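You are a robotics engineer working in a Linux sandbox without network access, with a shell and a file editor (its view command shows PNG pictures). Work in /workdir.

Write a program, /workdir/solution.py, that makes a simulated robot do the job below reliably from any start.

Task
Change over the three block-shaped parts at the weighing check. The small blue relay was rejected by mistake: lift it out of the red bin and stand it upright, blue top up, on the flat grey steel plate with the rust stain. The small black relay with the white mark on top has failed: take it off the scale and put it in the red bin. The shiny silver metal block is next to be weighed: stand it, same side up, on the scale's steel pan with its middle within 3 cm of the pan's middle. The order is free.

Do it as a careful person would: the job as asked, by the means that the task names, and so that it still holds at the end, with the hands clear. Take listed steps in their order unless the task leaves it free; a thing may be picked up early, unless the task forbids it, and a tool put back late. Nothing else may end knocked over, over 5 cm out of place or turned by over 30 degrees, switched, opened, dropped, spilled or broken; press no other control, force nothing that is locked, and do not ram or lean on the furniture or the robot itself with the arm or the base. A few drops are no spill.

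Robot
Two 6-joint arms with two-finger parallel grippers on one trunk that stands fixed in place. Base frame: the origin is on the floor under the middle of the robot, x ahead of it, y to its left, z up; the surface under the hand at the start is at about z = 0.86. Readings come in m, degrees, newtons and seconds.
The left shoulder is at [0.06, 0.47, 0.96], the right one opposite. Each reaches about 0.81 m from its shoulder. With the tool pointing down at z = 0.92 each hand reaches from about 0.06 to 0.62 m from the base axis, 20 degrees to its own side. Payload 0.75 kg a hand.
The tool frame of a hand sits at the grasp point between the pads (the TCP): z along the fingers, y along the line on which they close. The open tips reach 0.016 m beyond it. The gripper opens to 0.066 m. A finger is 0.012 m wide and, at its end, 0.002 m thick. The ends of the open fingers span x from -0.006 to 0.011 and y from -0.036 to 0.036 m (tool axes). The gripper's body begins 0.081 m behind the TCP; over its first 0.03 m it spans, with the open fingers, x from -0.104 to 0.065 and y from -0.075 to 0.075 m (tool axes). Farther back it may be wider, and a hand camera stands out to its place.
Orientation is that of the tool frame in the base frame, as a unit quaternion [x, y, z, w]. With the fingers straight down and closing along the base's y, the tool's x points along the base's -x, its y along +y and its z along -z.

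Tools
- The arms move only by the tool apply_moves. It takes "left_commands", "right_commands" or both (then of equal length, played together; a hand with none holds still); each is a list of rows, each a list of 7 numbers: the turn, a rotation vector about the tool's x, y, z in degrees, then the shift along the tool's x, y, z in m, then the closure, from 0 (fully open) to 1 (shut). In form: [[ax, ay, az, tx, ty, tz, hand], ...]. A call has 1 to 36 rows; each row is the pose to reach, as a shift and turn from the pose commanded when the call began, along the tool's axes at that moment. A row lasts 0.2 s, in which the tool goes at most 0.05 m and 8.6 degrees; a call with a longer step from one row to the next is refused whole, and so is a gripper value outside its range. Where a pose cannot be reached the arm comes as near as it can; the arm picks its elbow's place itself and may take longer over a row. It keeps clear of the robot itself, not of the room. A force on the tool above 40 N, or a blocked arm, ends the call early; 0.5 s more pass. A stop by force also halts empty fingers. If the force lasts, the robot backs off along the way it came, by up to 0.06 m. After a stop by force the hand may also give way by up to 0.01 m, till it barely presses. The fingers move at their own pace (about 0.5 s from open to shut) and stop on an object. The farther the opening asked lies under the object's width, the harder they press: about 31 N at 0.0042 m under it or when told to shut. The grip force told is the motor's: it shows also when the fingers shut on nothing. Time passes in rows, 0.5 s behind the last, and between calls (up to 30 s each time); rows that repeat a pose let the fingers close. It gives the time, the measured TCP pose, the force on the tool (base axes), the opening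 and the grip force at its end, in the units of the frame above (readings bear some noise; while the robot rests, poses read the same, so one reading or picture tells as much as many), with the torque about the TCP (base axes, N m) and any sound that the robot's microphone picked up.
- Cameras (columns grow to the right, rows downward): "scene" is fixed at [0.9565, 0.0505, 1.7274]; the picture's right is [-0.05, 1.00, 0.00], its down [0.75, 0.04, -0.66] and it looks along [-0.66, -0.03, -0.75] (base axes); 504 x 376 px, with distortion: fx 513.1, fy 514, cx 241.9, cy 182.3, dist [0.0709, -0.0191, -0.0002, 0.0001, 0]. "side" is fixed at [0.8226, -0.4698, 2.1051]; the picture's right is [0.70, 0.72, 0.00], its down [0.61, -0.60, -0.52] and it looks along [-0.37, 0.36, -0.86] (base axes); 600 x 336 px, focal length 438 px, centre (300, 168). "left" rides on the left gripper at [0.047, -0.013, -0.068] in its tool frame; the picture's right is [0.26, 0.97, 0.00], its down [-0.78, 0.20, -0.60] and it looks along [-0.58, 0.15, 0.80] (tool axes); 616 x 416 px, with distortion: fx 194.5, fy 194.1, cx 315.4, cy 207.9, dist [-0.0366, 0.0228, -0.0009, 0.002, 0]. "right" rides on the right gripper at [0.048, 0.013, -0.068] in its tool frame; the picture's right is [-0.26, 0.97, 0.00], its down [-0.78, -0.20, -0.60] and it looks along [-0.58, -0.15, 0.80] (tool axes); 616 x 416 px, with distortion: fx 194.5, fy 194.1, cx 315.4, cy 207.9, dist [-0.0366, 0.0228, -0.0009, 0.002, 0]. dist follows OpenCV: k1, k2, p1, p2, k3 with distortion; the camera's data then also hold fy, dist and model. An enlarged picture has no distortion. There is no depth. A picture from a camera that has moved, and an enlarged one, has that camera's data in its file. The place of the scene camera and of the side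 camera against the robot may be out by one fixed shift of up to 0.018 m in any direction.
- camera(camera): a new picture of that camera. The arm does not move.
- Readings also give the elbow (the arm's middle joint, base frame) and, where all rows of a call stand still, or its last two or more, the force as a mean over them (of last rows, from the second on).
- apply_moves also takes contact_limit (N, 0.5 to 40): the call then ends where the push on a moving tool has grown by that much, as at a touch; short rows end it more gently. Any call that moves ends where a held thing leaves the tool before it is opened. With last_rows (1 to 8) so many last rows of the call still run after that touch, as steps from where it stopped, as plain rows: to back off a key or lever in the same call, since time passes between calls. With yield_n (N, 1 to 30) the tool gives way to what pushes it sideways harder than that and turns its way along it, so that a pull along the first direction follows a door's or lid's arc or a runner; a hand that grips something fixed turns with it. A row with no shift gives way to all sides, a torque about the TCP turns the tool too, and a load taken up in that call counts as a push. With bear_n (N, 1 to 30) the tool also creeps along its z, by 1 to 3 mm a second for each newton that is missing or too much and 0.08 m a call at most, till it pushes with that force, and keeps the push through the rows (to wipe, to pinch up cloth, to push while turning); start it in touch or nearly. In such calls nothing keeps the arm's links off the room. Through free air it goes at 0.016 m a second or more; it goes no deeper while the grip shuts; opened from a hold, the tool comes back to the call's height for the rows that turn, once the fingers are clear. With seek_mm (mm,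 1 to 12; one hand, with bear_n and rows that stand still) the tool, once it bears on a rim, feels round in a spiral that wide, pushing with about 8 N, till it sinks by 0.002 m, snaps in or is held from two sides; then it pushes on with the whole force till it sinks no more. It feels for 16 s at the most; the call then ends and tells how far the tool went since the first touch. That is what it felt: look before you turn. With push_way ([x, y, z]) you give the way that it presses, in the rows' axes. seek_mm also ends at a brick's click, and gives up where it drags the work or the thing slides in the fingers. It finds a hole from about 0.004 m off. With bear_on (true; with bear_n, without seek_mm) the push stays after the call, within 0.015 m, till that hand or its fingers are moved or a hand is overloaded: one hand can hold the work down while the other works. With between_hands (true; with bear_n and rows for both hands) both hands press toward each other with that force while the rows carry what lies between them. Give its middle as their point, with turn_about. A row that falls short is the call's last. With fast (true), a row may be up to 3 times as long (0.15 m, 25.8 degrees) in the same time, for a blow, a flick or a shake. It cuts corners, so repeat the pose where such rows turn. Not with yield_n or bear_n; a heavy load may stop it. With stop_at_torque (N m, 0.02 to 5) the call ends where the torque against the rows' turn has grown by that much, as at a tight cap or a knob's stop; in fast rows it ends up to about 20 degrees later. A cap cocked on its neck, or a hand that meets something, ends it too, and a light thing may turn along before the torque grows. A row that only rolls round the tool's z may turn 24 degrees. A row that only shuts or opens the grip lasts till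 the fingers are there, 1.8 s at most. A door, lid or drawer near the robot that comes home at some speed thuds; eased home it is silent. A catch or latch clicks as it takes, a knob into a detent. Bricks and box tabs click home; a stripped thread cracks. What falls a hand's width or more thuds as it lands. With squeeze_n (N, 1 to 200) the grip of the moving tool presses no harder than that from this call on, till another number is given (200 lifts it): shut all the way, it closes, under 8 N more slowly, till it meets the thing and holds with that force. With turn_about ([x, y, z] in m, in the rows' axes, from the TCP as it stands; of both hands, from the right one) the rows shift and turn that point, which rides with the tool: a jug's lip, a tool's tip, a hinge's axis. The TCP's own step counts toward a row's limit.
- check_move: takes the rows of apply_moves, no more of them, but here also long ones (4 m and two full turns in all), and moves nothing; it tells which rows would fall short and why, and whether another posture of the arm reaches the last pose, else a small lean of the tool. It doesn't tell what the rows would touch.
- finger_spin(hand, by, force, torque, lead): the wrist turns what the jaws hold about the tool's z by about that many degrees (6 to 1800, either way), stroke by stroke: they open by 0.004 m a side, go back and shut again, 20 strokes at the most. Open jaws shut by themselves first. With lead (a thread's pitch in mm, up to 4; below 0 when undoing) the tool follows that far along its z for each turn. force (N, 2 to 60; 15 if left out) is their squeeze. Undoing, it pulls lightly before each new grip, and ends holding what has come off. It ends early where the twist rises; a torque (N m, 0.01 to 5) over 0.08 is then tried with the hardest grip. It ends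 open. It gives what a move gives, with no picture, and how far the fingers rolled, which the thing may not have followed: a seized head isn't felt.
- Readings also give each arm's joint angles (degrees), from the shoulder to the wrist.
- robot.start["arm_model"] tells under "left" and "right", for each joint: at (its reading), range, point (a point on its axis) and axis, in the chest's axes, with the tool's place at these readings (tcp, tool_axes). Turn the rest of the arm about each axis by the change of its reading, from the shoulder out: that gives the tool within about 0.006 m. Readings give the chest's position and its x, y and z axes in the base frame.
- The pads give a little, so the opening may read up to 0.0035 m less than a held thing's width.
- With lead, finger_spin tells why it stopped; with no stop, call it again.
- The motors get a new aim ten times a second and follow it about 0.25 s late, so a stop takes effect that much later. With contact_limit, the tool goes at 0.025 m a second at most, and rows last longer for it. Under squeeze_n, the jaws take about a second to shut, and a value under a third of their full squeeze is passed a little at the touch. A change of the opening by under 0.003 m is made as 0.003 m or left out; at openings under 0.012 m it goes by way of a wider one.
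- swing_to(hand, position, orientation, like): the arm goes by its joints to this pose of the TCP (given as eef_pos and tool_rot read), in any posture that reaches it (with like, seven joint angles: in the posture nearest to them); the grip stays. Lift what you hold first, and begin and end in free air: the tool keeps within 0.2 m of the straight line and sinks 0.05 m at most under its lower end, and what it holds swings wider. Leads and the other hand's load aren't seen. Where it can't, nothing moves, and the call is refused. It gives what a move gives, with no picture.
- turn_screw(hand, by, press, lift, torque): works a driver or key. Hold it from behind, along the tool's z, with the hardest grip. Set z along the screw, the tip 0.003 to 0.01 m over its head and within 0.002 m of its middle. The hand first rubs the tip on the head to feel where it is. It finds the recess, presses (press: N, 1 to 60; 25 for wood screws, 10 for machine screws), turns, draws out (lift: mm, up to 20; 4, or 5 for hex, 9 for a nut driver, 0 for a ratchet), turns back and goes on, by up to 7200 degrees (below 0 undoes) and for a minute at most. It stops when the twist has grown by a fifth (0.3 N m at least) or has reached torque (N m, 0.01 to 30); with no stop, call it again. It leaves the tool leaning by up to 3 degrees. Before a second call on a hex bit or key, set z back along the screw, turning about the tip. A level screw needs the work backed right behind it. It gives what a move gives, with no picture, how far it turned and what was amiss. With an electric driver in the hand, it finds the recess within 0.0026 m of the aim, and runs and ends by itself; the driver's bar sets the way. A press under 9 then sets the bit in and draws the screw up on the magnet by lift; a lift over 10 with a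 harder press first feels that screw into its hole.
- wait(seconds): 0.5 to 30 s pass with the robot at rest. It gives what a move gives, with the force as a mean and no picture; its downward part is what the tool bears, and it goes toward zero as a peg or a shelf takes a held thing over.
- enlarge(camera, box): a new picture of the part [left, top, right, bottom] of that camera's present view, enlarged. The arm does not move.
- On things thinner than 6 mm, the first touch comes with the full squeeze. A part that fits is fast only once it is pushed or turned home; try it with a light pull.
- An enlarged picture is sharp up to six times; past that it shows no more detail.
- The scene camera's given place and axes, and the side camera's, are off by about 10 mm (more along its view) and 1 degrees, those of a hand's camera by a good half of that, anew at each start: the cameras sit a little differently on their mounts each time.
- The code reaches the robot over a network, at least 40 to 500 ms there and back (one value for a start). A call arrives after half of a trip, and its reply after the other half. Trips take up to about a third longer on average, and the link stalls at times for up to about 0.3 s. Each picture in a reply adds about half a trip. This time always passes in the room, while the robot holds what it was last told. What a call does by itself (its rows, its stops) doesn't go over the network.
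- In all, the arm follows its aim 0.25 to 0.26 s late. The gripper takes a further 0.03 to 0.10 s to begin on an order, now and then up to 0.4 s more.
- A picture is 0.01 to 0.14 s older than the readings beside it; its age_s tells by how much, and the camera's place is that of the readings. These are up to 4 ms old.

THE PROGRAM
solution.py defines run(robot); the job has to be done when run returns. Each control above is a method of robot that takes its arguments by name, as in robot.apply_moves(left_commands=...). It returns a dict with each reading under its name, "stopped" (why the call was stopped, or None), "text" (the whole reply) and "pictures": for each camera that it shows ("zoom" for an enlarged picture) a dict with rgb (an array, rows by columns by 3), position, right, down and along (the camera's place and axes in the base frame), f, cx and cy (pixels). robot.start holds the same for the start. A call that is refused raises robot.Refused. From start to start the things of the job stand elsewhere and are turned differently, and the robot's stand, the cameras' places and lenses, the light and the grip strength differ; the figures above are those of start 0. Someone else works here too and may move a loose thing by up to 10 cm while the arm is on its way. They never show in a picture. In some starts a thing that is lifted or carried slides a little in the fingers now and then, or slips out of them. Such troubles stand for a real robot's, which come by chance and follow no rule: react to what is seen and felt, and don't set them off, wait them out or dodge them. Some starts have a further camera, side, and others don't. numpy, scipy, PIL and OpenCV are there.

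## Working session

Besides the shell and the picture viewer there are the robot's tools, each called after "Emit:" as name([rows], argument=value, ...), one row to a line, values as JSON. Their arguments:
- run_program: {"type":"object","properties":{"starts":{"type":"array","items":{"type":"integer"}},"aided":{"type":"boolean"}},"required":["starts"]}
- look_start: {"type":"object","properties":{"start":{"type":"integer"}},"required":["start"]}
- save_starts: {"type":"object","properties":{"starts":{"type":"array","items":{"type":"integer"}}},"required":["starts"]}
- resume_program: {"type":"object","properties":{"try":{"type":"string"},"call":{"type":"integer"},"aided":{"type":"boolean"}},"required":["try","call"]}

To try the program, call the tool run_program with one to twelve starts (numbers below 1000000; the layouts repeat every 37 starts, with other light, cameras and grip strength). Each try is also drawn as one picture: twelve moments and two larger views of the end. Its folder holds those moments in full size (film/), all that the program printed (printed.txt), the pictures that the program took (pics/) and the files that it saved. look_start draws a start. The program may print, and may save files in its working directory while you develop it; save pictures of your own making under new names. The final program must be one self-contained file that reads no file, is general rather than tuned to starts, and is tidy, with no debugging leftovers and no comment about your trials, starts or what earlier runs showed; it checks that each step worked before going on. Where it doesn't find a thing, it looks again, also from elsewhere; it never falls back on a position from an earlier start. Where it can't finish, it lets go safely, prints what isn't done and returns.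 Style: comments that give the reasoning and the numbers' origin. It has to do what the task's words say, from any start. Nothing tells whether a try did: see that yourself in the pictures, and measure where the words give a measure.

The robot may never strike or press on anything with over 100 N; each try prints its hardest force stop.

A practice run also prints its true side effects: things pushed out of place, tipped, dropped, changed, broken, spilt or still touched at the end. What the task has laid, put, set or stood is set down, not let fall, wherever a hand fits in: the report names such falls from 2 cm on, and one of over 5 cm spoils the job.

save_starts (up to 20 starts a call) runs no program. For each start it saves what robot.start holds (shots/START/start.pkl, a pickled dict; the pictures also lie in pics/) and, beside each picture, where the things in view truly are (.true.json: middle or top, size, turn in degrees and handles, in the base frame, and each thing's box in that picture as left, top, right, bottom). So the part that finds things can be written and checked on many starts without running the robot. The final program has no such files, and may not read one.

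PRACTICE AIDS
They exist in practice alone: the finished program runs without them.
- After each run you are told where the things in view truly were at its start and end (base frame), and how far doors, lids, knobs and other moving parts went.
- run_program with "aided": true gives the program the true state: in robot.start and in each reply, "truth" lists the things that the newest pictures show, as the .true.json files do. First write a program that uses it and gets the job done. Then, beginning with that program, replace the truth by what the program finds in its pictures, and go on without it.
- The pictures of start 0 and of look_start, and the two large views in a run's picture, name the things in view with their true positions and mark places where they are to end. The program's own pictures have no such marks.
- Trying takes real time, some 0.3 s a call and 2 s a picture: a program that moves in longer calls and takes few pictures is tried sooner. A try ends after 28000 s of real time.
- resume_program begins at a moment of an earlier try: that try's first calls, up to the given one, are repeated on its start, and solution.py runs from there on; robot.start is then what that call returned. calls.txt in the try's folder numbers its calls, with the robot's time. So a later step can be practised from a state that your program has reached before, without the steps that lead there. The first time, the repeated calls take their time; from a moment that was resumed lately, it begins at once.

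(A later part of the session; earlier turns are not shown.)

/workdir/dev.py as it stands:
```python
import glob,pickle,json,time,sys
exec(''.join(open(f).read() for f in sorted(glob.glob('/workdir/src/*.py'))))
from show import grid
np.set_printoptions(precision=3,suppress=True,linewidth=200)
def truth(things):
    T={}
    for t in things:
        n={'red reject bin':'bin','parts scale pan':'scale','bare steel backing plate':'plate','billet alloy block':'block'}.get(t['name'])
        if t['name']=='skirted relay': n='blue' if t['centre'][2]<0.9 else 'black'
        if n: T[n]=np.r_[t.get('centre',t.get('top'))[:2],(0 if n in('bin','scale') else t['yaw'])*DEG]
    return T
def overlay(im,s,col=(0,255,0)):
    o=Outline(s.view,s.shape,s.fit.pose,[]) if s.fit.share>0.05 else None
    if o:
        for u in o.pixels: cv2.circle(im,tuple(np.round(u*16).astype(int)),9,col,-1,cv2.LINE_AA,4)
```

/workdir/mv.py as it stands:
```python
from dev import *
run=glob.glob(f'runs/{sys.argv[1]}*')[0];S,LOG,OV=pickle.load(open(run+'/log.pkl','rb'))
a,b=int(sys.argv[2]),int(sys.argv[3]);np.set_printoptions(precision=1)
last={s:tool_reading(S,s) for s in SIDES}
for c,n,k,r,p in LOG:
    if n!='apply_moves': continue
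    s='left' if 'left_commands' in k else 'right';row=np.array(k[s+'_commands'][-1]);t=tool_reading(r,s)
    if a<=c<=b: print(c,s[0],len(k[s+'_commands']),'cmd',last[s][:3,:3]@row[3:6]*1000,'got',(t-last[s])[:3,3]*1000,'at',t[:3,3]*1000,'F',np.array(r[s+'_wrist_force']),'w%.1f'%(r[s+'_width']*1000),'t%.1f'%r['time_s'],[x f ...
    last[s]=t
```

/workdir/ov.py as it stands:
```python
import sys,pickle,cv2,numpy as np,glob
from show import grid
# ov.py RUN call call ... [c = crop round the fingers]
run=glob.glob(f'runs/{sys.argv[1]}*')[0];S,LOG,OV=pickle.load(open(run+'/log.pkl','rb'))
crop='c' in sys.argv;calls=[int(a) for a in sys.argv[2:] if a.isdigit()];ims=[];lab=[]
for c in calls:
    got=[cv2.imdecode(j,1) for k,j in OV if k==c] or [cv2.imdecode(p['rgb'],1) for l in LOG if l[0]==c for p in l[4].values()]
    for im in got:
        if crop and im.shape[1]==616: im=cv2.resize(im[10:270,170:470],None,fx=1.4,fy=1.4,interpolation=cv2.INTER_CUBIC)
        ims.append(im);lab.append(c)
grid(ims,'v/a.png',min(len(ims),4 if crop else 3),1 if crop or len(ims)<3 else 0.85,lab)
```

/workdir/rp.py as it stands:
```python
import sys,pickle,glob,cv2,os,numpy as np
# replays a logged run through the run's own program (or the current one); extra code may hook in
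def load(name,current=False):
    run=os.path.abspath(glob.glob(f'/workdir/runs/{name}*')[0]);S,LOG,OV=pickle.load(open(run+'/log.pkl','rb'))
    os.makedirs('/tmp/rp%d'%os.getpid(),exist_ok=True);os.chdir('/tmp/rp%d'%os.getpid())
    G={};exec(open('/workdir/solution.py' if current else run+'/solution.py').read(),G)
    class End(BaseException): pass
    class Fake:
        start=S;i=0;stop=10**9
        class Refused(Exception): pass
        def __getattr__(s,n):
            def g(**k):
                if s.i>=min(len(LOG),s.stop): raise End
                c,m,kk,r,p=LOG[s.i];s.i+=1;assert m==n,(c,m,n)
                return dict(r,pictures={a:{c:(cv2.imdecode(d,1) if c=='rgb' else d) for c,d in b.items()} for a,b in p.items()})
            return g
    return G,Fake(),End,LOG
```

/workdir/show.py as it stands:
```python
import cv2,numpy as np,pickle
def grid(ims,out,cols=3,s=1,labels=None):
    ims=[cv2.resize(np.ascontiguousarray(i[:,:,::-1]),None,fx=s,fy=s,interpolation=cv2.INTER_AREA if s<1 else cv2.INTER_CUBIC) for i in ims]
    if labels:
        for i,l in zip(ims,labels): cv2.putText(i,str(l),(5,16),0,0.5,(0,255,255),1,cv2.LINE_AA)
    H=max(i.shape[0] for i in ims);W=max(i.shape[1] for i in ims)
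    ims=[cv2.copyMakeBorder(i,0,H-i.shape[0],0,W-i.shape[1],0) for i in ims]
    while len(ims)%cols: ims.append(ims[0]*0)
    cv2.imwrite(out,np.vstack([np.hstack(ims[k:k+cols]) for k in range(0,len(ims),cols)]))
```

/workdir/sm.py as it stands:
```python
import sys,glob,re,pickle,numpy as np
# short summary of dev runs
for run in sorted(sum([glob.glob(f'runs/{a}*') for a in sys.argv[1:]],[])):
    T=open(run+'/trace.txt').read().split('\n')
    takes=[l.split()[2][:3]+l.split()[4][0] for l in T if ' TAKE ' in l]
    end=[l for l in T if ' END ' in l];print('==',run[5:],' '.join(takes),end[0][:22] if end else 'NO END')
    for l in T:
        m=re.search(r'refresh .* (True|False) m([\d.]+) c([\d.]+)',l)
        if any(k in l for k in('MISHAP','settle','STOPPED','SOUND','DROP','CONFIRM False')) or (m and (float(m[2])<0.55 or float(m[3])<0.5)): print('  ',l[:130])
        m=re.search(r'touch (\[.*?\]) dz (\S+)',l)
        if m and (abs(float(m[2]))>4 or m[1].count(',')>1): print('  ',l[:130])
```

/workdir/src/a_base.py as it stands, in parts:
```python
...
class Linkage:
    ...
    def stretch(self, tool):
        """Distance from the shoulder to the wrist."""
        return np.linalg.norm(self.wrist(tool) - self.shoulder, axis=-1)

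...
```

Emit:
run_program(starts=[41,42,44,50], aided=true)

```text
start 41: the program ran to its end; ended at 250 s after 143 calls; force stops 0; side effects: none; picture: runs/015_start41/film.png
truly, at the start (base frame, m): skirted relay middle [0.45, 0.2, 0.887], turned -90.0 degrees; bare steel backing plate middle [0.295, 0.352, 0.865], turned 89.0 degrees; skirted relay middle [0.387, -0.067, 0.933], turned -105.0 degrees; red reject bin middle [0.49, 0.2, 0.922], turned -90.0 degrees; billet alloy block middle [0.239, 0.18, 0.883], turned 167.0 degrees; parts scale pan top [0.445, -0.11, 0.91], turned -180.0 degrees; scale tare key middle [0.265, -0.22, 0.894], slid to -0.0 (shut 0.0, open 0.002); scale power key middle [0.265, -0.17, 0.894], slid to -0.0 (shut 0.0, open 0.002)
truly, at the end (base frame, m): skirted relay middle [0.295, 0.351, 0.893], turned -104.0 degrees; bare steel backing plate middle [0.295, 0.352, 0.865], turned 89.0 degrees; skirted relay middle [0.464, 0.176, 0.887], turned -90.0 degrees; red reject bin middle [0.49, 0.2, 0.922], turned -90.0 degrees; billet alloy block middle [0.447, -0.104, 0.933], turned 138.0 degrees; parts scale pan top [0.445, -0.11, 0.91], turned 180.0 degrees; scale power key middle [0.265, -0.17, 0.894], slid to -0.0 (shut 0.0, open 0.002); scale tare key middle [0.265, -0.22, 0.894], slid to -0.0 (shut 0.0, open 0.002); parts scale middle [0.41, -0.11, 0.885], turned 180.0 degrees; intake tube middle [0.716, -0.231, 0.911], turned -90.0 degrees
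truly, parts that move: scale tare key slides from 0 (shut) to 2 (open) mm: -0 at the start, -0 to -0 on the way, -0 at the end; scale power key slides from 0 (shut) to 2 (open) mm: -0 at the start, -0 to -0 on the way, -0 at the end

start 42: the program ran to its end; ended at 327 s after 198 calls; force stops 0; side effects: none; picture: runs/015_start42/film.png
truly, at the start (base frame, m): skirted relay middle [0.45, 0.2, 0.887], turned -90.0 degrees; bare steel backing plate middle [0.286, 0.332, 0.865], turned 79.0 degrees; skirted relay middle [0.349, -0.219, 0.933], turned 136.0 degrees; red reject bin middle [0.49, 0.2, 0.922], turned -90.0 degrees; billet alloy block middle [0.286, 0.152, 0.883], turned -118.0 degrees; parts scale pan top [0.445, -0.11, 0.91], turned -180.0 degrees; scale tare key middle [0.265, -0.22, 0.894], slid to -0.0 (shut 0.0, open 0.002); scale power key middle [0.265, -0.17, 0.894], slid to -0.0 (shut 0.0, open 0.002)
truly, at the end (base frame, m): skirted relay middle [0.289, 0.333, 0.893], turned -89.0 degrees; bare steel backing plate middle [0.286, 0.332, 0.865], turned 79.0 degrees; skirted relay middle [0.464, 0.177, 0.887], turned 90.0 degrees; red reject bin middle [0.49, 0.2, 0.922], turned -90.0 degrees; billet alloy block middle [0.446, -0.111, 0.933], turned -163.0 degrees; parts scale pan top [0.445, -0.11, 0.91], turned 180.0 degrees; scale power key middle [0.265, -0.17, 0.894], slid to -0.0 (shut 0.0, open 0.002); scale tare key middle [0.265, -0.22, 0.894], slid to -0.0 (shut 0.0, open 0.002); parts scale middle [0.41, -0.11, 0.885], turned 180.0 degrees; intake tube middle [0.716, -0.231, 0.911], turned -90.0 degrees
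truly, parts that move: scale tare key slides from 0 (shut) to 2 (open) mm: -0 at the start, -0 to -0 on the way, -0 at the end; scale power key slides from 0 (shut) to 2 (open) mm: -0 at the start, -0 to -0 on the way, -0 at the end
the black relay is not where it was; trying again

start 44: the program ran to its end; ended at 261 s after 175 calls; force stops 0; side effects: none; picture: runs/015_start44/film.png
truly, at the start (base frame, m): skirted relay middle [0.45, 0.15, 0.887], turned -90.0 degrees; bare steel backing plate middle [0.284, 0.314, 0.865], turned 6.0 degrees; skirted relay middle [0.326, -0.169, 0.933], turned -133.0 degrees; red reject bin middle [0.49, 0.15, 0.922], turned -90.0 degrees; billet alloy block middle [0.31, 0.112, 0.883], turned -18.0 degrees; parts scale pan top [0.445, -0.16, 0.91], turned -180.0 degrees; scale tare key middle [0.265, -0.27, 0.894], slid to -0.0 (shut 0.0, open 0.002); scale power key middle [0.265, -0.22, 0.894], slid to -0.0 (shut 0.0, open 0.002); parts scale middle [0.41, -0.16, 0.885], turned -180.0 degrees
truly, at the end (base frame, m): skirted relay middle [0.287, 0.317, 0.893], turned -121.0 degrees; bare steel backing plate middle [0.284, 0.314, 0.865], turned 6.0 degrees; skirted relay middle [0.463, 0.139, 0.887], turned -91.0 degrees; red reject bin middle [0.49, 0.15, 0.922], turned -90.0 degrees; billet alloy block middle [0.45, -0.157, 0.933], turned -47.0 degrees; parts scale pan top [0.445, -0.16, 0.91], turned -180.0 degrees; scale power key middle [0.265, -0.22, 0.894], slid to -0.0 (shut 0.0, open 0.002); scale tare key middle [0.265, -0.27, 0.894], slid to -0.0 (shut 0.0, open 0.002); parts scale middle [0.41, -0.16, 0.885], turned -180.0 degrees
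truly, parts that move: scale tare key slides from 0 (shut) to 2 (open) mm: -0 at the start, -0 to -0 on the way, -0 at the end; scale power key slides from 0 (shut) to 2 (open) mm: -0 at the start, -0 to -0 on the way, -0 at the end; degreaser spray bottle trigger turns from 0 (shut) to 20 (open) degrees: -0 at the start, -0 to -0 on the way, -0 at the end
the black relay is not as planned for; trying again
the black relay is not where it was; trying again

start 50: the program ran to its end; ended at 190 s after 132 calls; force stops 0; side effects: none; picture: runs/015_start50/film.png
truly, at the start (base frame, m): skirted relay middle [0.45, 0.15, 0.887], turned -90.0 degrees; bare steel backing plate middle [0.276, 0.285, 0.865], turned 75.0 degrees; skirted relay middle [0.412, -0.117, 0.933], turned 110.0 degrees; red reject bin middle [0.49, 0.15, 0.922], turned -90.0 degrees; billet alloy block middle [0.275, 0.07, 0.883], turned -41.0 degrees; parts scale pan top [0.445, -0.16, 0.91], turned -180.0 degrees; scale tare key middle [0.265, -0.27, 0.894], slid to -0.0 (shut 0.0, open 0.002); scale power key middle [0.265, -0.22, 0.894], slid to -0.0 (shut 0.0, open 0.002); parts scale middle [0.41, -0.16, 0.885], turned -180.0 degrees
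truly, at the end (base frame, m): skirted relay middle [0.276, 0.285, 0.893], turned -90.0 degrees; bare steel backing plate middle [0.276, 0.285, 0.865], turned 75.0 degrees; skirted relay middle [0.461, 0.139, 0.887], turned 179.0 degrees; red reject bin middle [0.49, 0.15, 0.922], turned -90.0 degrees; billet alloy block middle [0.446, -0.156, 0.933], turned -72.0 degrees; parts scale pan top [0.445, -0.16, 0.91], turned -180.0 degrees; scale power key middle [0.265, -0.22, 0.894], slid to -0.0 (shut 0.0, open 0.002); scale tare key middle [0.265, -0.27, 0.894], slid to -0.0 (shut 0.0, open 0.002); parts scale middle [0.41, -0.16, 0.885], turned -180.0 degrees
truly, parts that move: scale tare key slides from 0 (shut) to 2 (open) mm: -0 at the start, -0 to -0 on the way, -0 at the end; scale power key slides from 0 (shut) to 2 (open) mm: -0 at the start, -0 to -0 on the way, -0 at the end; degreaser spray bottle trigger turns from 0 (shut) to 20 (open) degrees: -0 at the start, -0 to -0 on the way, -0 at the end
```

```bash
cd /workdir; python3 sm.py 015; cat > ce.py <<'E'
# control error per steer call: target (last tool) vs result, by replay
from rp import *
E=[]
for name in sys.argv[1:]:
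  for run in sorted(glob.glob(f'/workdir/runs/{name}*')):
    G,R,End,LOG=load(os.path.basename(run));A=G['Arm'];st=A._steer
    def steer(a,tools):
        r=st(a,tools);e=(a.tool-tools[-1])[:3,3]*1000;E.append((len(tools),a.part is not None,a.link.stretch(a.tool),*e))
        if np.abs(e).max()>9: print(run[-11:],R.i,a.side,len(tools),a.part and a.part.name,'st%.3f'%a.link.stretch(a.tool),e.round(1))
        return r
    A._steer=steer
    try: G['run'](R)
    except End: pass
E=np.array(E,float);np.set_printoptions(precision=1,suppress=True)
for lab,m in(('n1',E[:,0]==1),('n2-3',(E[:,0]>1)&(E[:,0]<4)),('long',E[:,0]>3),('loaded',E[:,1]>0)):
    print(lab,m.sum(),'rms',np.sqrt((E[m,3:]**2).mean(0)),'min',E[m,3:].min(0),'max',E[m,3:].max(0))
E
OMP_NUM_THREADS=1 python3 ce.py 015
```

```text
== 015_start41 blul blar blal silr 143 END cpu 19 sim 246
    64   refresh steel plate right False m0.22 c1.00 s1.00 (299,346,88) z860
   115   refresh steel plate right False m0.02 c1.00 s1.00 (297,349,87) z860
   119    settle n4 [0.5 0.5 1.2] [ 0.1 -0.2 -0. ] lag [-0.9  2.7 39.2]
   126    settle n0 [-1.2 -0.7 -4.4] [ 0.   0.5 -0.2] lag [ 4.6 -0.  15.8]
== 015_start42 blul blar blal blar blal sill silr 198 END cpu 32 sim 324
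    72   refresh black relay left False m0.03 c0.00 s1.00 (344,2,-31) z910
    72 MISHAP the black relay is not where it was
   163   refresh silver block left True m0.54 c1.00 s1.00 (366,-30,29) z910
== 015_start44 blul blar blar blal blal silr 175 END cpu 28 sim 259
    44   refresh black relay right True m0.01 c0.00 s1.00 (394,-197,-40) z910
    44 MISHAP the black relay is not as planned for
    60    settle n0 [0.8 2.  4. ] [ 0.5 -0.9  0.3] lag [-1.7  1.  22.3]
    64    settle n0 [-1.4  0.9 -4.7] [-0.2  0.2  0.2] lag [-0.5  0.8  1.2]
    65    settle n0 [-1.   1.3 -4.3] [-0.3  0.   0.4] lag [-0.5  0.8  1.2]
    89   refresh black relay left False m0.52 c0.89 s0.90 (316,33,-1) z860
    89 MISHAP the black relay is not where it was
   112   refresh black relay left True m0.53 c0.94 s0.93 (316,31,-1) z860
   148   refresh silver block right True m0.52 c1.00 s0.95 (306,116,-16) z860
   160    settle n0 [ 0.6 -0.7 -4.4] [ 0.1  0.8 -0.6] lag [3.4 0.5 2.2]
== 015_start50 blul blar blal silr 132 END cpu 18 sim 188
015_start42 61 right 2 None st0.568 [ 0.9 -0.3 -9.9]
the black relay is not where it was; trying again
015_start42 183 right 2 silver block st0.546 [-1.   1.5 10.2]
the black relay is not as planned for; trying again
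the black relay is not where it was; trying again
015_start50 60 right 2 black relay st0.567 [-1.1 -0.9 -9.7]
015_start50 70 right 10 None st0.464 [ 1.2 -2.7  9. ]
015_start50 113 right 2 silver block st0.540 [ -1.2  -2.2 -15.2]
n1 82 rms [0.9 0.8 2. ] min [-1.9 -2.2 -7.5] max [2.6 1.8 4.6]
n2-3 225 rms [1. 1. 3.] min [ -4.8  -4.3 -15.2] max [ 3.1  3.1 10.2]
long 119 rms [2.  1.8 3.3] min [-6.3 -4.4 -8.7] max [4.3 4.1 9. ]
loaded 132 rms [1.  1.1 3.2] min [ -2.2  -3.5 -15.2] max [ 2.6  2.6 10.2]
```

```bash
cd /workdir; sed -n '/^ 3[0-9] TAKE black/,/^10[0-9]/p' runs/015_start42/trace.txt | cut -c1-200 | head -30; python3 mvd.py 015; python3 mv.py 015_start42 56 62;python3 mv.py 015_start50 112 115; python3 mv.py 015_start42 182 184; python3 ov.py 015_start42 63 72; cp v/a.png v/b.png;  python3 ov.py 015_start44 89 112; python3 -c "
import cv2,numpy as np
cv2.imwrite('v/a.png',np.vstack([cv2.imread('v/b.png'),cv2.imread('v/a.png')]))"
```

```text
 36 TAKE black relay right (351,-222,-44) z910 w27 tilt-10 h27 yaw46 cost[6.0, 4.6]
 45   refresh black relay right True m0.92 c1.00 s1.00 (351,-222,-45) z910
 49   refresh black relay right True m0.82 c1.00 s0.93 (351,-222,-45) z910
 50   fingers 0 -> 26.9 31.5
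 50 DELIVER black relay right (array([342.,   0., 910.]), 60, np.float64(5.8))
 55   in hand m0.75 s0.55 [0.3 0.3 2.1] [ 0.3  1.1 -0.3]
 58   touch [13.0, 0.0] dz 1.9 Fz [6.9, 12.5, 8.0]
 62   refresh black relay right True m0.88 c1.00 s1.00 (344,2,-31) z910
 62 TAKE black relay left (344,2,-31) z910 w27 tilt-5 h27 yaw-31 cost[2.3, 6.4]
 72   refresh black relay left False m0.03 c0.00 s1.00 (344,2,-31) z910
 72 MISHAP the black relay is not where it was
 72 FIND ['black relay']
 79   afresh black relay right 0.89 (340,-71,-28) z910
 79  locate black relay True (340,-71,-27) z910 [(0.49, (34, -7)), (0.49, (34, -7)), (0.49, (34, -7)), (0.49, (34, -7)), (0.49, (34, -7)), (0.4, (32, -7)), (0.4, (32, -7)), (-0.53, (40, 14))]
 79 TAKE black relay right (340,-71,-27) z910 w27 tilt-10 h27 yaw63 cost[6.0, 6.7]
 86   refresh black relay right True m0.91 c1.00 s1.00 (340,-71,-27) z910
 90   refresh black relay right True m0.79 c1.00 s0.91 (340,-71,-27) z910
 91   fingers 0 -> 26.9 31.1
 91 DELIVER black relay right (array([343.,   0., 910.]), 60, np.float64(5.8))
 95   in hand m0.77 s0.55 [1.1 0.2 3.7] [-0.   1.2 -0.1]
 98   touch [10.9, -0.2] dz 1.5 Fz [7.0, 6.3, 8.1]
102   refresh black relay right True m0.90 c1.00 s1.00 (341,3,-32) z910
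015_start41 
015_start42 rel1@70 [342.   3. 933.]->[-1. -8.  0.] d75 | rel1@71 [341.  -5. 933.]->[ -4. -64.   0.] d99
015_start44 rel1@43 [ 326. -169.  933.]->[ 68. -29.   0.] d95
015_start50 
56 r 1 cmd [ -0.6  -2.2 -27.1] got [ 1.4 -1.7 -7. ] at [342.4   1.8 947.3] F [1.9 4.  6.9] w26.9 t94.0 []
57 r 15 cmd [0. 0. 0.] got [  1.5   0.9 -13. ] at [343.9   2.7 934.3] F [ 5.7 11.4 12.5] w26.9 t97.9 ['bear_n', 'push_way']
58 r 15 cmd [0. 0. 0.] got [-0.1 -0.1  0. ] at [343.8   2.6 934.3] F [-1.1 -0.9  8. ] w26.9 t101.7 ['bear_n', 'push_way']
59 r 2 cmd [0. 0. 0.] got [-0.8 -1.2 -6.3] at [343.    1.4 928. ] F [3.7 4.7 5.9] w55.0 t103.1 []
60 r 3 cmd [ 1.1  1.6 54.3] got [ 0.9  0.  32.6] at [343.9   1.4 960.6] F [-3.3 -5.9 -8.4] w55.0 t104.5 []
61 r 2 cmd [-0.6  0.8 15.1] got [-0.1 -0.2 22.5] at [343.8   1.2 983.1] F [ -8.6 -14.   -9.1] w55.0 t105.7 []
112 r 2 cmd [-0.  0.  0.] got [ 0.1 -0.2 -1.3] at [281.   67.1 886.6] F [1.1 3.7 7.2] w40.9 t162.3 []
113 r 2 cmd [ 0.2  3.9 47.7] got [-1.8 -2.  10.1] at [279.2  65.1 896.7] F [ -0.4  -0.3 -13.8] w40.9 t163.6 []
114 r 8 cmd [ 52.6 -68.2  61. ] got [ 51.6 -64.8  66.8] at [330.8   0.3 963.5] F [13.2 25.1 -0.3] w40.9 t165.8 []
115 r 8 cmd [ 68.3 -91.9  -0.7] got [ 69.3 -92.2   1.3] at [400.1 -91.9 964.8] F [16.5 19.6 -1. ] w40.9 t168.1 []
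183 r 2 cmd [ -3.1   3.2 -27.3] got [-1.9  3.6 -2.5] at [ 442.4 -106.7  958.6] F [3.5 2.6 3.7] w41.0 t302.2 []
184 r 1 cmd [ 1.2 -1.3 -7.1] got [ -0.6  -2.8 -12.4] at [ 441.8 -109.5  946.2] F [-20.7 -17.3  -8.4] w41.0 t303.2 []Traceback (most recent call last):
  File "<string>", line 3, in <module>
    cv2.imwrite('v/a.png',np.vstack([cv2.imread('v/b.png'),cv2.imread('v/a.png')]))
                          ~~~~~~~~~^^^^^^^^^^^^^^^^^^^^^^^^^^^^^^^^^^^^^^^^^^^^^^^
    return _nx.concatenate(arrs, 0, dtype=dtype, casting=casting)
           ~~~~~~~~~~~~~~~^^^^^^^^^^^^^^^^^^^^^^^^^^^^^^^^^^^^^^^
ValueError: all the input array dimensions except for the concatenation axis must match exactly, but along dimension 1, the array at index 0 has size 616 and the array at index 1 has size 1232
```

View /workdir/v/a.png

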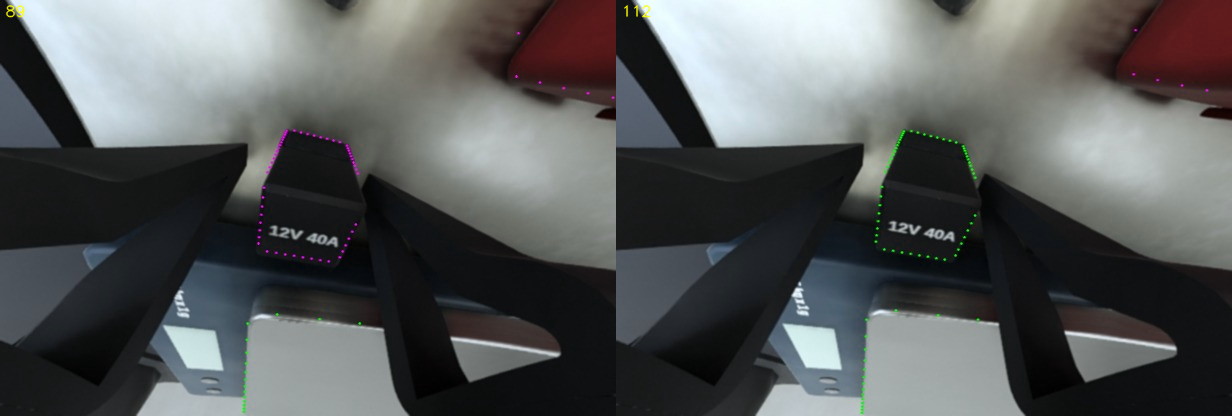

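```bash
cd /workdir && ls && wc -l src/*.py && cat src/a_base.py src/b_view.py
```

```text
build.py
ce.py
dev.py
ed.py
ef.py
exp.py
ff.py
fr.py
fr2.py
fr3.py
fr4.py
fric.npy
gt.py
hooks.py
mkexp.py
mlib.py
mont.py
mv.py
mvd.py
ov.py
pics
r1.py
raw.py
reg.pkl
reg2.pkl
rp.py
runs
shots
show.py
sl.py
sm.py
solution.py
src
start0
t1.py
t10.py
t11.py
t12.py
t13.py
t2.py
t3.py
t4.py
t5.py
t6.py
t7.py
t8.py
t9.py
tt.py
v
  203 src/a_base.py
  193 src/b_view.py
  510 src/c_world.py
  276 src/d_plan.py
  156 src/e_arm.py
  219 src/f_job.py
 1557 total
"""Change over the three parts at the weighing check.

Blue relay: red bin -> steel plate.  Black relay: scale -> red bin.  Silver block: bench -> pan.

The arms' readings are off by degrees, so the hand cameras do the measuring.  Outlines of the
bin, pan, plate and fingertips are fitted to every picture, and one Kalman filter turns the fits
into joint offsets, camera mounts and the places of the things.  A small planner then picks arm,
grip and path from reach and clearance.  Neither arm reaches both bin and pan's middle, so a part
may be set down once between the arms.  Every step is checked in a fresh picture.

Lengths are in metres and angles in radians.  A pose is a 4 x 4 matrix in the base frame.
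"""
import itertools

import cv2
import numpy as np
from scipy.ndimage import gaussian_filter1d, maximum_filter1d, minimum_filter1d
from scipy.spatial.transform import Rotation

DEG = np.pi / 180
UP = np.array([0.0, 0.0, 1.0])
SIDES = ("left", "right")

# The bench height is given by the task; the other sizes are measured on the things themselves.
BENCH = 0.86
RELAY_SIZE = (0.027, 0.027, 0.046)
BLOCK_SIZE = (0.043, 0.054, 0.046)
BLOCK_ROUNDING = 0.0055
PLATE_SIZE = (0.170, 0.090, 0.010)
PAN_SIZE = (0.280, 0.290, 0.050)     # the height is that of the pan over the bench
PANEL_SIZE = (0.080, 0.300, 0.036)   # the scale's strip with keys and display, on the pan's -x side
BIN_SIZE = (0.231, 0.148, 0.127)     # at the rim; the open front is on the bin's -x side
BIN_TAPER = (0.004, 0.005)           # each wall stands this much farther in at the bottom
BIN_FRONT = 0.083                    # height of the low front wall
BIN_FLANGE = 0.015                   # the side walls reach this far round the front
BIN_WALL = 0.004                     # thickness of the walls and the floor

# The gripper in its tool frame: from the task's figures, and from pictures where these give none.
FULL_OPENING = 0.066
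TIP = 0.016                          # the fingertips reach this far beyond the TCP
PAD_X = 0.0025                       # the middle of the pads lies this far along the tool's x
# A finger's sections from the tip back: z, x from, x to, and y from, y to beyond the opening.
FINGER = ((TIP, -0.0028, 0.0078, 0.0, 0.0003),
          (-0.020, -0.0143, 0.015, 0.003, 0.016),
          (-0.040, -0.022, 0.023, 0.005, 0.027),
          (-0.056, -0.028, 0.032, 0.007, 0.029),
          (-0.081, -0.021, 0.022, 0.008, 0.029))
# The rest of the hand as profiles (x, z), each with its half width in y.
HAND = ((0.076, ((-0.031, -0.107), (-0.021, -0.081), (0, -0.081), (0.021, -0.081), (0.031, -0.107))),
        (0.025, ((0.04, -0.077), (0.065, -0.077), (0.065, -0.097))),                       # camera
        (0.026, ((-0.04, -0.091), (-0.048, -0.118), (-0.068, -0.118), (-0.105, -0.10),
                 (-0.118, -0.13))),                                                        # bracket
        (0.035, ((0.035, -0.107), (0.04, -0.23), (-0.04, -0.23), (-0.035, -0.107))))       # wrist


def frame(shift=(0, 0, 0), turn=(0, 0, 0)):
    """The pose with this shift and this rotation vector."""
    pose = np.eye(4)
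    pose[:3, :3] = cv2.Rodrigues(np.array(turn, float))[0]
    pose[:3, 3] = shift
    return pose


def offset(start, end):
    """Shift and rotation vector that lead from one pose to another, in the first one's axes."""
    step = np.linalg.inv(start) @ end
    return np.r_[step[:3, 3], Rotation.from_matrix(step[:3, :3]).as_rotvec()]


def carry(pose, points):
    """Points given in a frame, in the frame's parent; for a stack of poses, a stack of sets."""
    return points @ np.swapaxes(pose[..., :3, :3], -1, -2) + pose[..., None, :3, 3]


def into(pose, points):
    return (points - pose[:3, 3]) @ pose[:3, :3]


def unit(vectors):
    return vectors / (np.linalg.norm(vectors, axis=-1, keepdims=True) + 1e-12)


def dot(a, b):
    return (a * b).sum(axis=-1)


def wrap(angle, period=2 * np.pi):
    return (angle + period / 2) % period - period / 2


def ring(x0, x1, y0, y1, z):
    return np.array([(x0, y0, z), (x1, y0, z), (x1, y1, z), (x0, y1, z)], float)


def centred_ring(length, width, z):
    return ring(-length / 2, length / 2, -width / 2, width / 2, z)


def ring_edges(corners):
    return [(corners[i], corners[(i + 1) % 4]) for i in range(4)]


def prism(low, high):
    """Faces and edges of the solid between two rings of four corners."""
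    walls = [(low[i], low[(i + 1) % 4], high[(i + 1) % 4], high[i]) for i in range(4)]
    return np.array([low, high] + walls), ring_edges(low) + ring_edges(high) + list(zip(low, high))


def along_edges(edges, spacing, margin=0.0):
    """Points on these edges, leaving out a margin at the corners, and the edges' directions."""
    points, ways = [], []
    for a, b in edges:
        length = np.linalg.norm(b - a)
        count = max(2, round((length - 2 * margin) / spacing) + 1)
        points.append(a + np.linspace(margin, length - margin, count)[:, None] * unit(b - a))
        ways.append(np.tile(unit(b - a), (count, 1)))
    return np.vstack(points), np.vstack(ways)


def first_hit(faces, eye, points):
    """Where the ray from the eye to each point first meets a face: 1 at the point, inf for never."""
    rays = points - eye
    nearest = np.full(len(points), np.inf)
    for face in faces:
        # A ray passes through a convex face if it is on the same side of all four edges.
        sides = rays @ np.cross(face - eye, np.roll(face, -1, axis=0) - eye).T
        normal = np.cross(face[2] - face[0], face[3] - face[1])
        share = (face[0] - eye) @ normal / (rays @ normal + 1e-18)
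        through = ((sides > 0).all(1) | (sides < 0).all(1)) & (share > 0)
        nearest[through] = np.minimum(nearest, share)[through]
    return nearest


def finger_rings(opening):
    """For each finger the rings of its sections, from the tip back."""
    return [[ring(x0, x1, sign * (opening / 2 + y0), sign * (opening / 2 + y1), z)
             for z, x0, x1, y0, y1 in FINGER] for sign in (-1, 1)]


def finger_faces(opening):
    return np.vstack([prism(a, b)[0] for rings in finger_rings(opening)
                      for a, b in zip(rings, rings[1:])])


def bin_shape():
    """Faces and edges of the bin: a floor, three high walls and a low front between flanges."""
    length, width, height = BIN_SIZE
    top = centred_ring(length, width, height)
    low = centred_ring(length - 2 * BIN_TAPER[0], width - 2 * BIN_TAPER[1], 0)
    lip = low + (top - low) * BIN_FRONT / height
    faces = [low, (low[3], low[0], lip[0], lip[3])]
    faces += [(low[i], low[i + 1], top[i + 1], top[i]) for i in range(3)]
    edges = ring_edges(top)[:3] + ring_edges(low) + [(lip[3], lip[0])] + list(zip(low, top))
    for corner, inward in ((0, BIN_FLANGE), (3, -BIN_FLANGE)):
        foot, head = lip[corner] + (0, inward, 0), top[corner] + (0, inward, 0)
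        faces.append((lip[corner], foot, head, top[corner]))
        edges.append((foot, head))
    return np.array(faces), edges


class Linkage:
    """An arm's geometry: two links from the shoulder to a wrist whose three axes meet."""

    def __init__(self, model, chest):
        points = np.array(model["point"]) + chest
        self.shoulder = points[1]
        self.upper = np.linalg.norm(points[3] - points[1])
        self.fore = np.linalg.norm(points[5] - points[3])
        self.hand = np.linalg.norm(np.array(model["tcp"]) + chest - points[5])

    def wrist(self, tool):
        return tool[..., :3, 3] - self.hand * tool[..., :3, 2]

    def stretch(self, tool):
        """Distance from the shoulder to the wrist."""
        return np.linalg.norm(self.wrist(tool) - self.shoulder, axis=-1)

    def joints(self, tool):
        """Axis and a point on it for each of the six joints, with the elbow up."""
        wrist, fingers = self.wrist(tool), tool[..., :3, 2]
        span = np.minimum(self.stretch(tool), self.upper + self.fore - 1e-4)[..., None]
        out = unit(wrist - self.shoulder)
        across = unit(np.cross(UP, out))
        reach = (span ** 2 + self.upper ** 2 - self.fore ** 2) / (2 * span)
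        rise = np.sqrt(np.maximum(self.upper ** 2 - reach ** 2, 0))
        elbow = self.shoulder + reach * out + rise * np.cross(out, across)
        forearm = unit(wrist - elbow)
        axes = (UP, across, across, forearm, unit(np.cross(forearm, fingers)), fingers)
        return axes, (self.shoulder, self.shoulder, elbow, wrist, wrist, wrist)

    def angles(self, tool):
        """The six joint angles; the last is the roll from where the hand camera faces the shoulder."""
        (_, across, _, forearm, hinge, fingers), (_, _, elbow, _, _, _) = self.joints(tool)
        out, upper = np.cross(across, UP), elbow - self.shoulder
        turns = (((1, 0, 0), out, UP), (out, upper, across), (upper, forearm, across),
                 (across, hinge, forearm), (forearm, fingers, hinge), (hinge, tool[..., :3, 1], fingers))
        return np.stack([np.arctan2(dot(np.cross(a, b), axis), dot(a, b)) for a, b, axis in turns], -1)

    def shifted(self, tool, offsets):
        """Where the tool gets to if each joint turns on by its offset."""
        for axis, point, angle in reversed(list(zip(*self.joints(tool), offsets))):
            tool = frame(point, axis * angle) @ frame(-point) @ tool
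        return tool


# ---------------------------------------------------------------------------------- pictures

def sample(image, pixels):
    pixels = pixels.astype(np.float32)
    return cv2.remap(image, pixels[..., 0], pixels[..., 1], cv2.INTER_LINEAR,
                     borderMode=cv2.BORDER_REPLICATE)


def soft(value, low, high):
    """0 below low, 1 above high."""
    return np.clip((value - low) / (high - low), 0, 1)


class View:
    """One picture with its lens, its camera's pose as told, and maps of the colours that matter."""

    def __init__(self, camera, picture):
        self.camera = camera
        self.told = np.eye(4)
        axes = np.column_stack([picture[key] for key in ("right", "down", "along")])
        self.told[:3, :3] = Rotation.from_matrix(axes).as_matrix()
        self.told[:3, 3] = picture["position"]
        self.focal = np.array([picture["f"], picture.get("fy", picture["f"])])
        self.centre = np.array([picture["cx"], picture["cy"]]) - 0.5   # counted from pixel middles
        self.distortion = np.array(picture.get("dist", np.zeros(5)), float)
        self.rgb = cv2.GaussianBlur(picture["rgb"].astype(np.float32) / 255, (0, 0), 0.6)
        self.extent = np.array(self.rgb.shape[1::-1])
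        self.masked = np.zeros(self.rgb.shape[:2], np.float32)
        # Colours are judged by ratios, which hold under any light; the 0.05 quiets dark grain.
        r, g, b = cv2.split(self.rgb)
        red = soft((r - np.maximum(g, b)) / (r + 0.05), 0.15, 0.45)
        blue = soft((b - np.maximum(r, g)) / (b + 0.05), 0.2, 0.35)
        dark = soft(self.rgb.max(axis=2), 0.50, 0.34) * (1 - red)
        rust = soft((r - g) / (r + 0.05), 0.06, 0.16) * (1 - red)
        grain = cv2.morphologyEx(cv2.GaussianBlur(g, (0, 0), 0.8), cv2.MORPH_GRADIENT, np.ones((3, 3)))
        metal = (1 - red) * (1 - blue) * (1 - rust) * soft(r, 0.2, 0.3) * soft(grain, 0.16, 0.06)
        slate = soft(g, 0.65, 0.5) * soft((b - r) / (b + 0.05), -0.1, -0.02)
        self.colours = {"red": red, "blue": blue, "black": dark * (1 - blue), "rust": rust,
                        "metal": metal, "slate": slate}
        # Images for edges.  All but the first must rise toward a thing's inside; relays and
        # fingers are all low in red against whatever is behind them.
        self.channels = {"any": self.rgb, "red": 0.5 * red, "shade": -r, "light": g}

    def pixels(self, points):
        """Pixels of points in the camera's frame, and which of them fall in the picture."""
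        depth = np.maximum(points[..., 2], 1e-3)
        x, y = np.clip(points[..., 0] / depth, -3, 3), np.clip(points[..., 1] / depth, -3, 3)
        k1, k2, p1, p2, k3 = self.distortion
        r2 = x * x + y * y
        gain = 1 + r2 * (k1 + r2 * (k2 + r2 * k3))
        bent = np.stack([x * gain + 2 * p1 * x * y + p2 * (r2 + 2 * x * x),
                         y * gain + 2 * p2 * x * y + p1 * (r2 + 2 * y * y)], axis=-1)
        pixels = bent * self.focal + self.centre
        # The lens formula folds back far outside the picture, so the angle is limited as well.
        widest = 1.2 * np.linalg.norm(self.extent / 2 / self.focal)
        inside = (pixels > 2).all(-1) & (pixels < self.extent - 3).all(-1)
        return pixels, inside & (points[..., 2] > 0.02) & (r2 < widest ** 2)

    def mask_out(self, faces):
        """Marks as unusable the pixels that show these faces, given in the camera's frame."""
        columns, rows = self.extent // 4
        grid = np.stack(np.meshgrid(np.arange(columns), np.arange(rows)), -1).reshape(-1, 1, 2)
        lens = np.array([[self.focal[0], 0, self.centre[0]], [0, self.focal[1], self.centre[1]],
                         [0, 0, 1]])
        rays = cv2.undistortPoints(grid * 4.0 + 1.5, lens, self.distortion).reshape(-1, 2)
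        hit = np.isfinite(first_hit(faces, np.zeros(3), np.c_[rays, np.ones(len(rays))]))
        mask = cv2.dilate(hit.reshape(rows, columns).astype(np.float32), np.ones((3, 3)))
        self.masked += cv2.resize(mask, tuple(self.extent), interpolation=cv2.INTER_NEAREST)


def silhouette(faces, edges, eye, spacing, margin):
    """The points of a solid's edges that lie on its outline, and the way inward from each."""
    points, ways = along_edges(edges, spacing, margin)
    side = unit(np.cross(ways, points - eye))
    covered = [np.isfinite(first_hit(faces, eye, points + step * side)) for step in (3e-4, -3e-4)]
    on_outline = covered[0] != covered[1]
    return points[on_outline], (side * np.where(covered[0], 1, -1)[:, None])[on_outline]


def rim(corners, eye, spacing, margin):
    """Points round a flat face, and for each a way across its edge."""
    points, ways = along_edges(ring_edges(corners), spacing, margin)
    return points, unit(np.cross(ways, points - eye))


def edge_strength(contrast):
    """Contrast over two pixels as a value from 0 to 1; a faint but real edge (0.06) gives 0.5."""
    return contrast ** 2 / (contrast ** 2 + 0.06 ** 2)


class Outline:
    """A model's edge points as a picture should show them if the model stands at a given pose."""

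    def __init__(self, view, model, pose, cover):
        runs = model.outline(into(pose, np.zeros(3)))
        points, inward = (np.vstack([run[k] for run in runs]) for k in (1, 2))
        kinds = np.concatenate([[run[0]] * len(run[1]) for run in runs])
        placed = carry(pose, points)
        pixels, usable = view.pixels(placed)
        usable &= first_hit(cover, np.zeros(3), placed) > 0.97
        usable &= sample(view.masked, pixels[None])[0] == 0
        self.view, self.kinds = view, kinds[usable]
        self.share, self.count = usable.mean(), usable.sum()
        points, inward, placed = points[usable], inward[usable], placed[usable]
        self.pixels = pixels[usable]
        # How the pixel moves as the point moves along each of the model's axes.
        flow = np.stack([view.pixels(placed + 1e-5 * axis)[0] - self.pixels
                         for axis in pose[:3, :3].T], axis=-1) / 1e-5
        ways = np.cross(inward, points - into(pose, np.zeros(3)))
        self.tangent = unit(np.einsum("nij,nj->ni", flow, ways))
        normal = self.tangent[:, ::-1] * (-1, 1)
        self.normal = normal * np.sign(np.einsum("ni,nij,nj->n", normal, flow, inward))[:, None]
        slope = np.einsum("ni,nij->nj", self.normal, flow)
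        self.jacobian = np.c_[slope, np.cross(points, slope)]
        self.scale = np.linalg.norm(slope, axis=1)       # pixels per metre

    def contrast(self, reach):
        """Edge contrast at each pixel step across the outline, from -reach to reach."""
        steps = np.arange(-reach - 1, reach + 2)[None, :, None]
        line = self.pixels[:, None] + steps * self.normal[:, None]
        contrast = np.zeros((self.count, 2 * reach + 1))
        for kind in set(self.kinds):
            image = self.view.channels[kind]
            profile = sum(sample(image, line + k * self.tangent[:, None]) for k in (-1.5, 0, 1.5))
            rise = (profile[:, 2:] - profile[:, :-2]) / 3
            rise = np.linalg.norm(rise, axis=2) / 1.5 if kind == "any" else np.maximum(rise, 0)
            contrast[self.kinds == kind] = rise[self.kinds == kind]
        return contrast * (sample(self.view.masked, line[:, 1:-1]) == 0)


def best_shift(outline, reach, mean, spread, rng):
    """The pose change that lays most of the outline on edges, by ever narrower random trials."""
    contrast = outline.contrast(reach)
    strength = contrast / (contrast + 0.1)
    stiffness = np.linalg.inv(spread)
    centre, cloud = mean, spread
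    for blur in np.geomspace(max(reach / 10, 1), 0.8, 8):
        smooth = gaussian_filter1d(strength, blur, axis=1) * np.sqrt(blur)
        smooth = np.pad(smooth - smooth.mean(axis=1, keepdims=True), ((0, 0), (1, 1)))
        trials = rng.multivariate_normal(centre, cloud, 2000, check_valid="ignore")
        steps = np.clip(np.rint(trials @ outline.jacobian.T) + reach + 1, 0, 2 * reach + 2)
        score = smooth[np.arange(outline.count), steps.astype(int)].sum(axis=1)
        score -= 0.5 * (((trials - mean) @ stiffness) * (trials - mean)).sum(axis=1)
        best = trials[np.argsort(-score)[:40]]
        centre, cloud = best.mean(axis=0), 1.3 * np.cov(best.T)
    return centre


class Fit:
    """A model fitted to a picture, starting from a pose in the camera's frame and its covariance.

    match is the share of the visible outline that lies on an edge, share the visible part of
    the outline, and information the inverse covariance that the picture alone gives the pose.
    """

    def __init__(self, view, model, start, spread, cover):
        self.pose, self.match, self.share, self.information = start, 0.0, 0.0, np.zeros((6, 6))
        rng = np.random.default_rng(0)
        for narrowing in (1.0, 0.05, None, None, None):
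            outline = Outline(view, model, self.pose, cover)
            self.share = outline.share
            if outline.count < 8:
                self.match = 0.0
                return
            back = offset(self.pose, start)
            if narrowing is None:
                step = self._refine(outline, back, spread)
            else:
                play = np.sqrt((outline.jacobian @ (narrowing * spread) * outline.jacobian).sum(1))
                reach = int(np.clip(3 * np.percentile(play, 80), 4, 45))
                step = best_shift(outline, reach, np.zeros(6), narrowing * spread, rng)
            self.pose = self.pose @ frame(step[:3], step[3:])

    def _refine(self, outline, back, spread):
        """One robust least-squares step onto the nearest edges."""
        contrast = outline.contrast(3)
        steps = np.arange(-3, 4)
        peaked = (contrast * np.exp(-steps ** 2 / 18)) ** 4 + 1e-20
        gaps = peaked @ steps / peaked.sum(axis=1)
        strength = edge_strength(contrast.max(axis=1))
        # Half a pixel of noise and 0.7 mm of model error, which some four neighbours share.
        variance = 0.5 ** 2 + (0.0007 * outline.scale) ** 2
        jacobian, stiffness, step = outline.jacobian, np.linalg.inv(spread), np.zeros(6)
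        for _ in range(4):
            agreement = 1 / (1 + (jacobian @ step - gaps) ** 2 / (2 * variance))
            weight = strength * agreement / (4 * variance)
            self.information = jacobian.T @ (jacobian * weight[:, None])
            step = np.linalg.solve(self.information + stiffness,
                                   jacobian.T @ (weight * gaps) + stiffness @ back)
        self.match = float(np.mean(strength * agreement))
        return step
```

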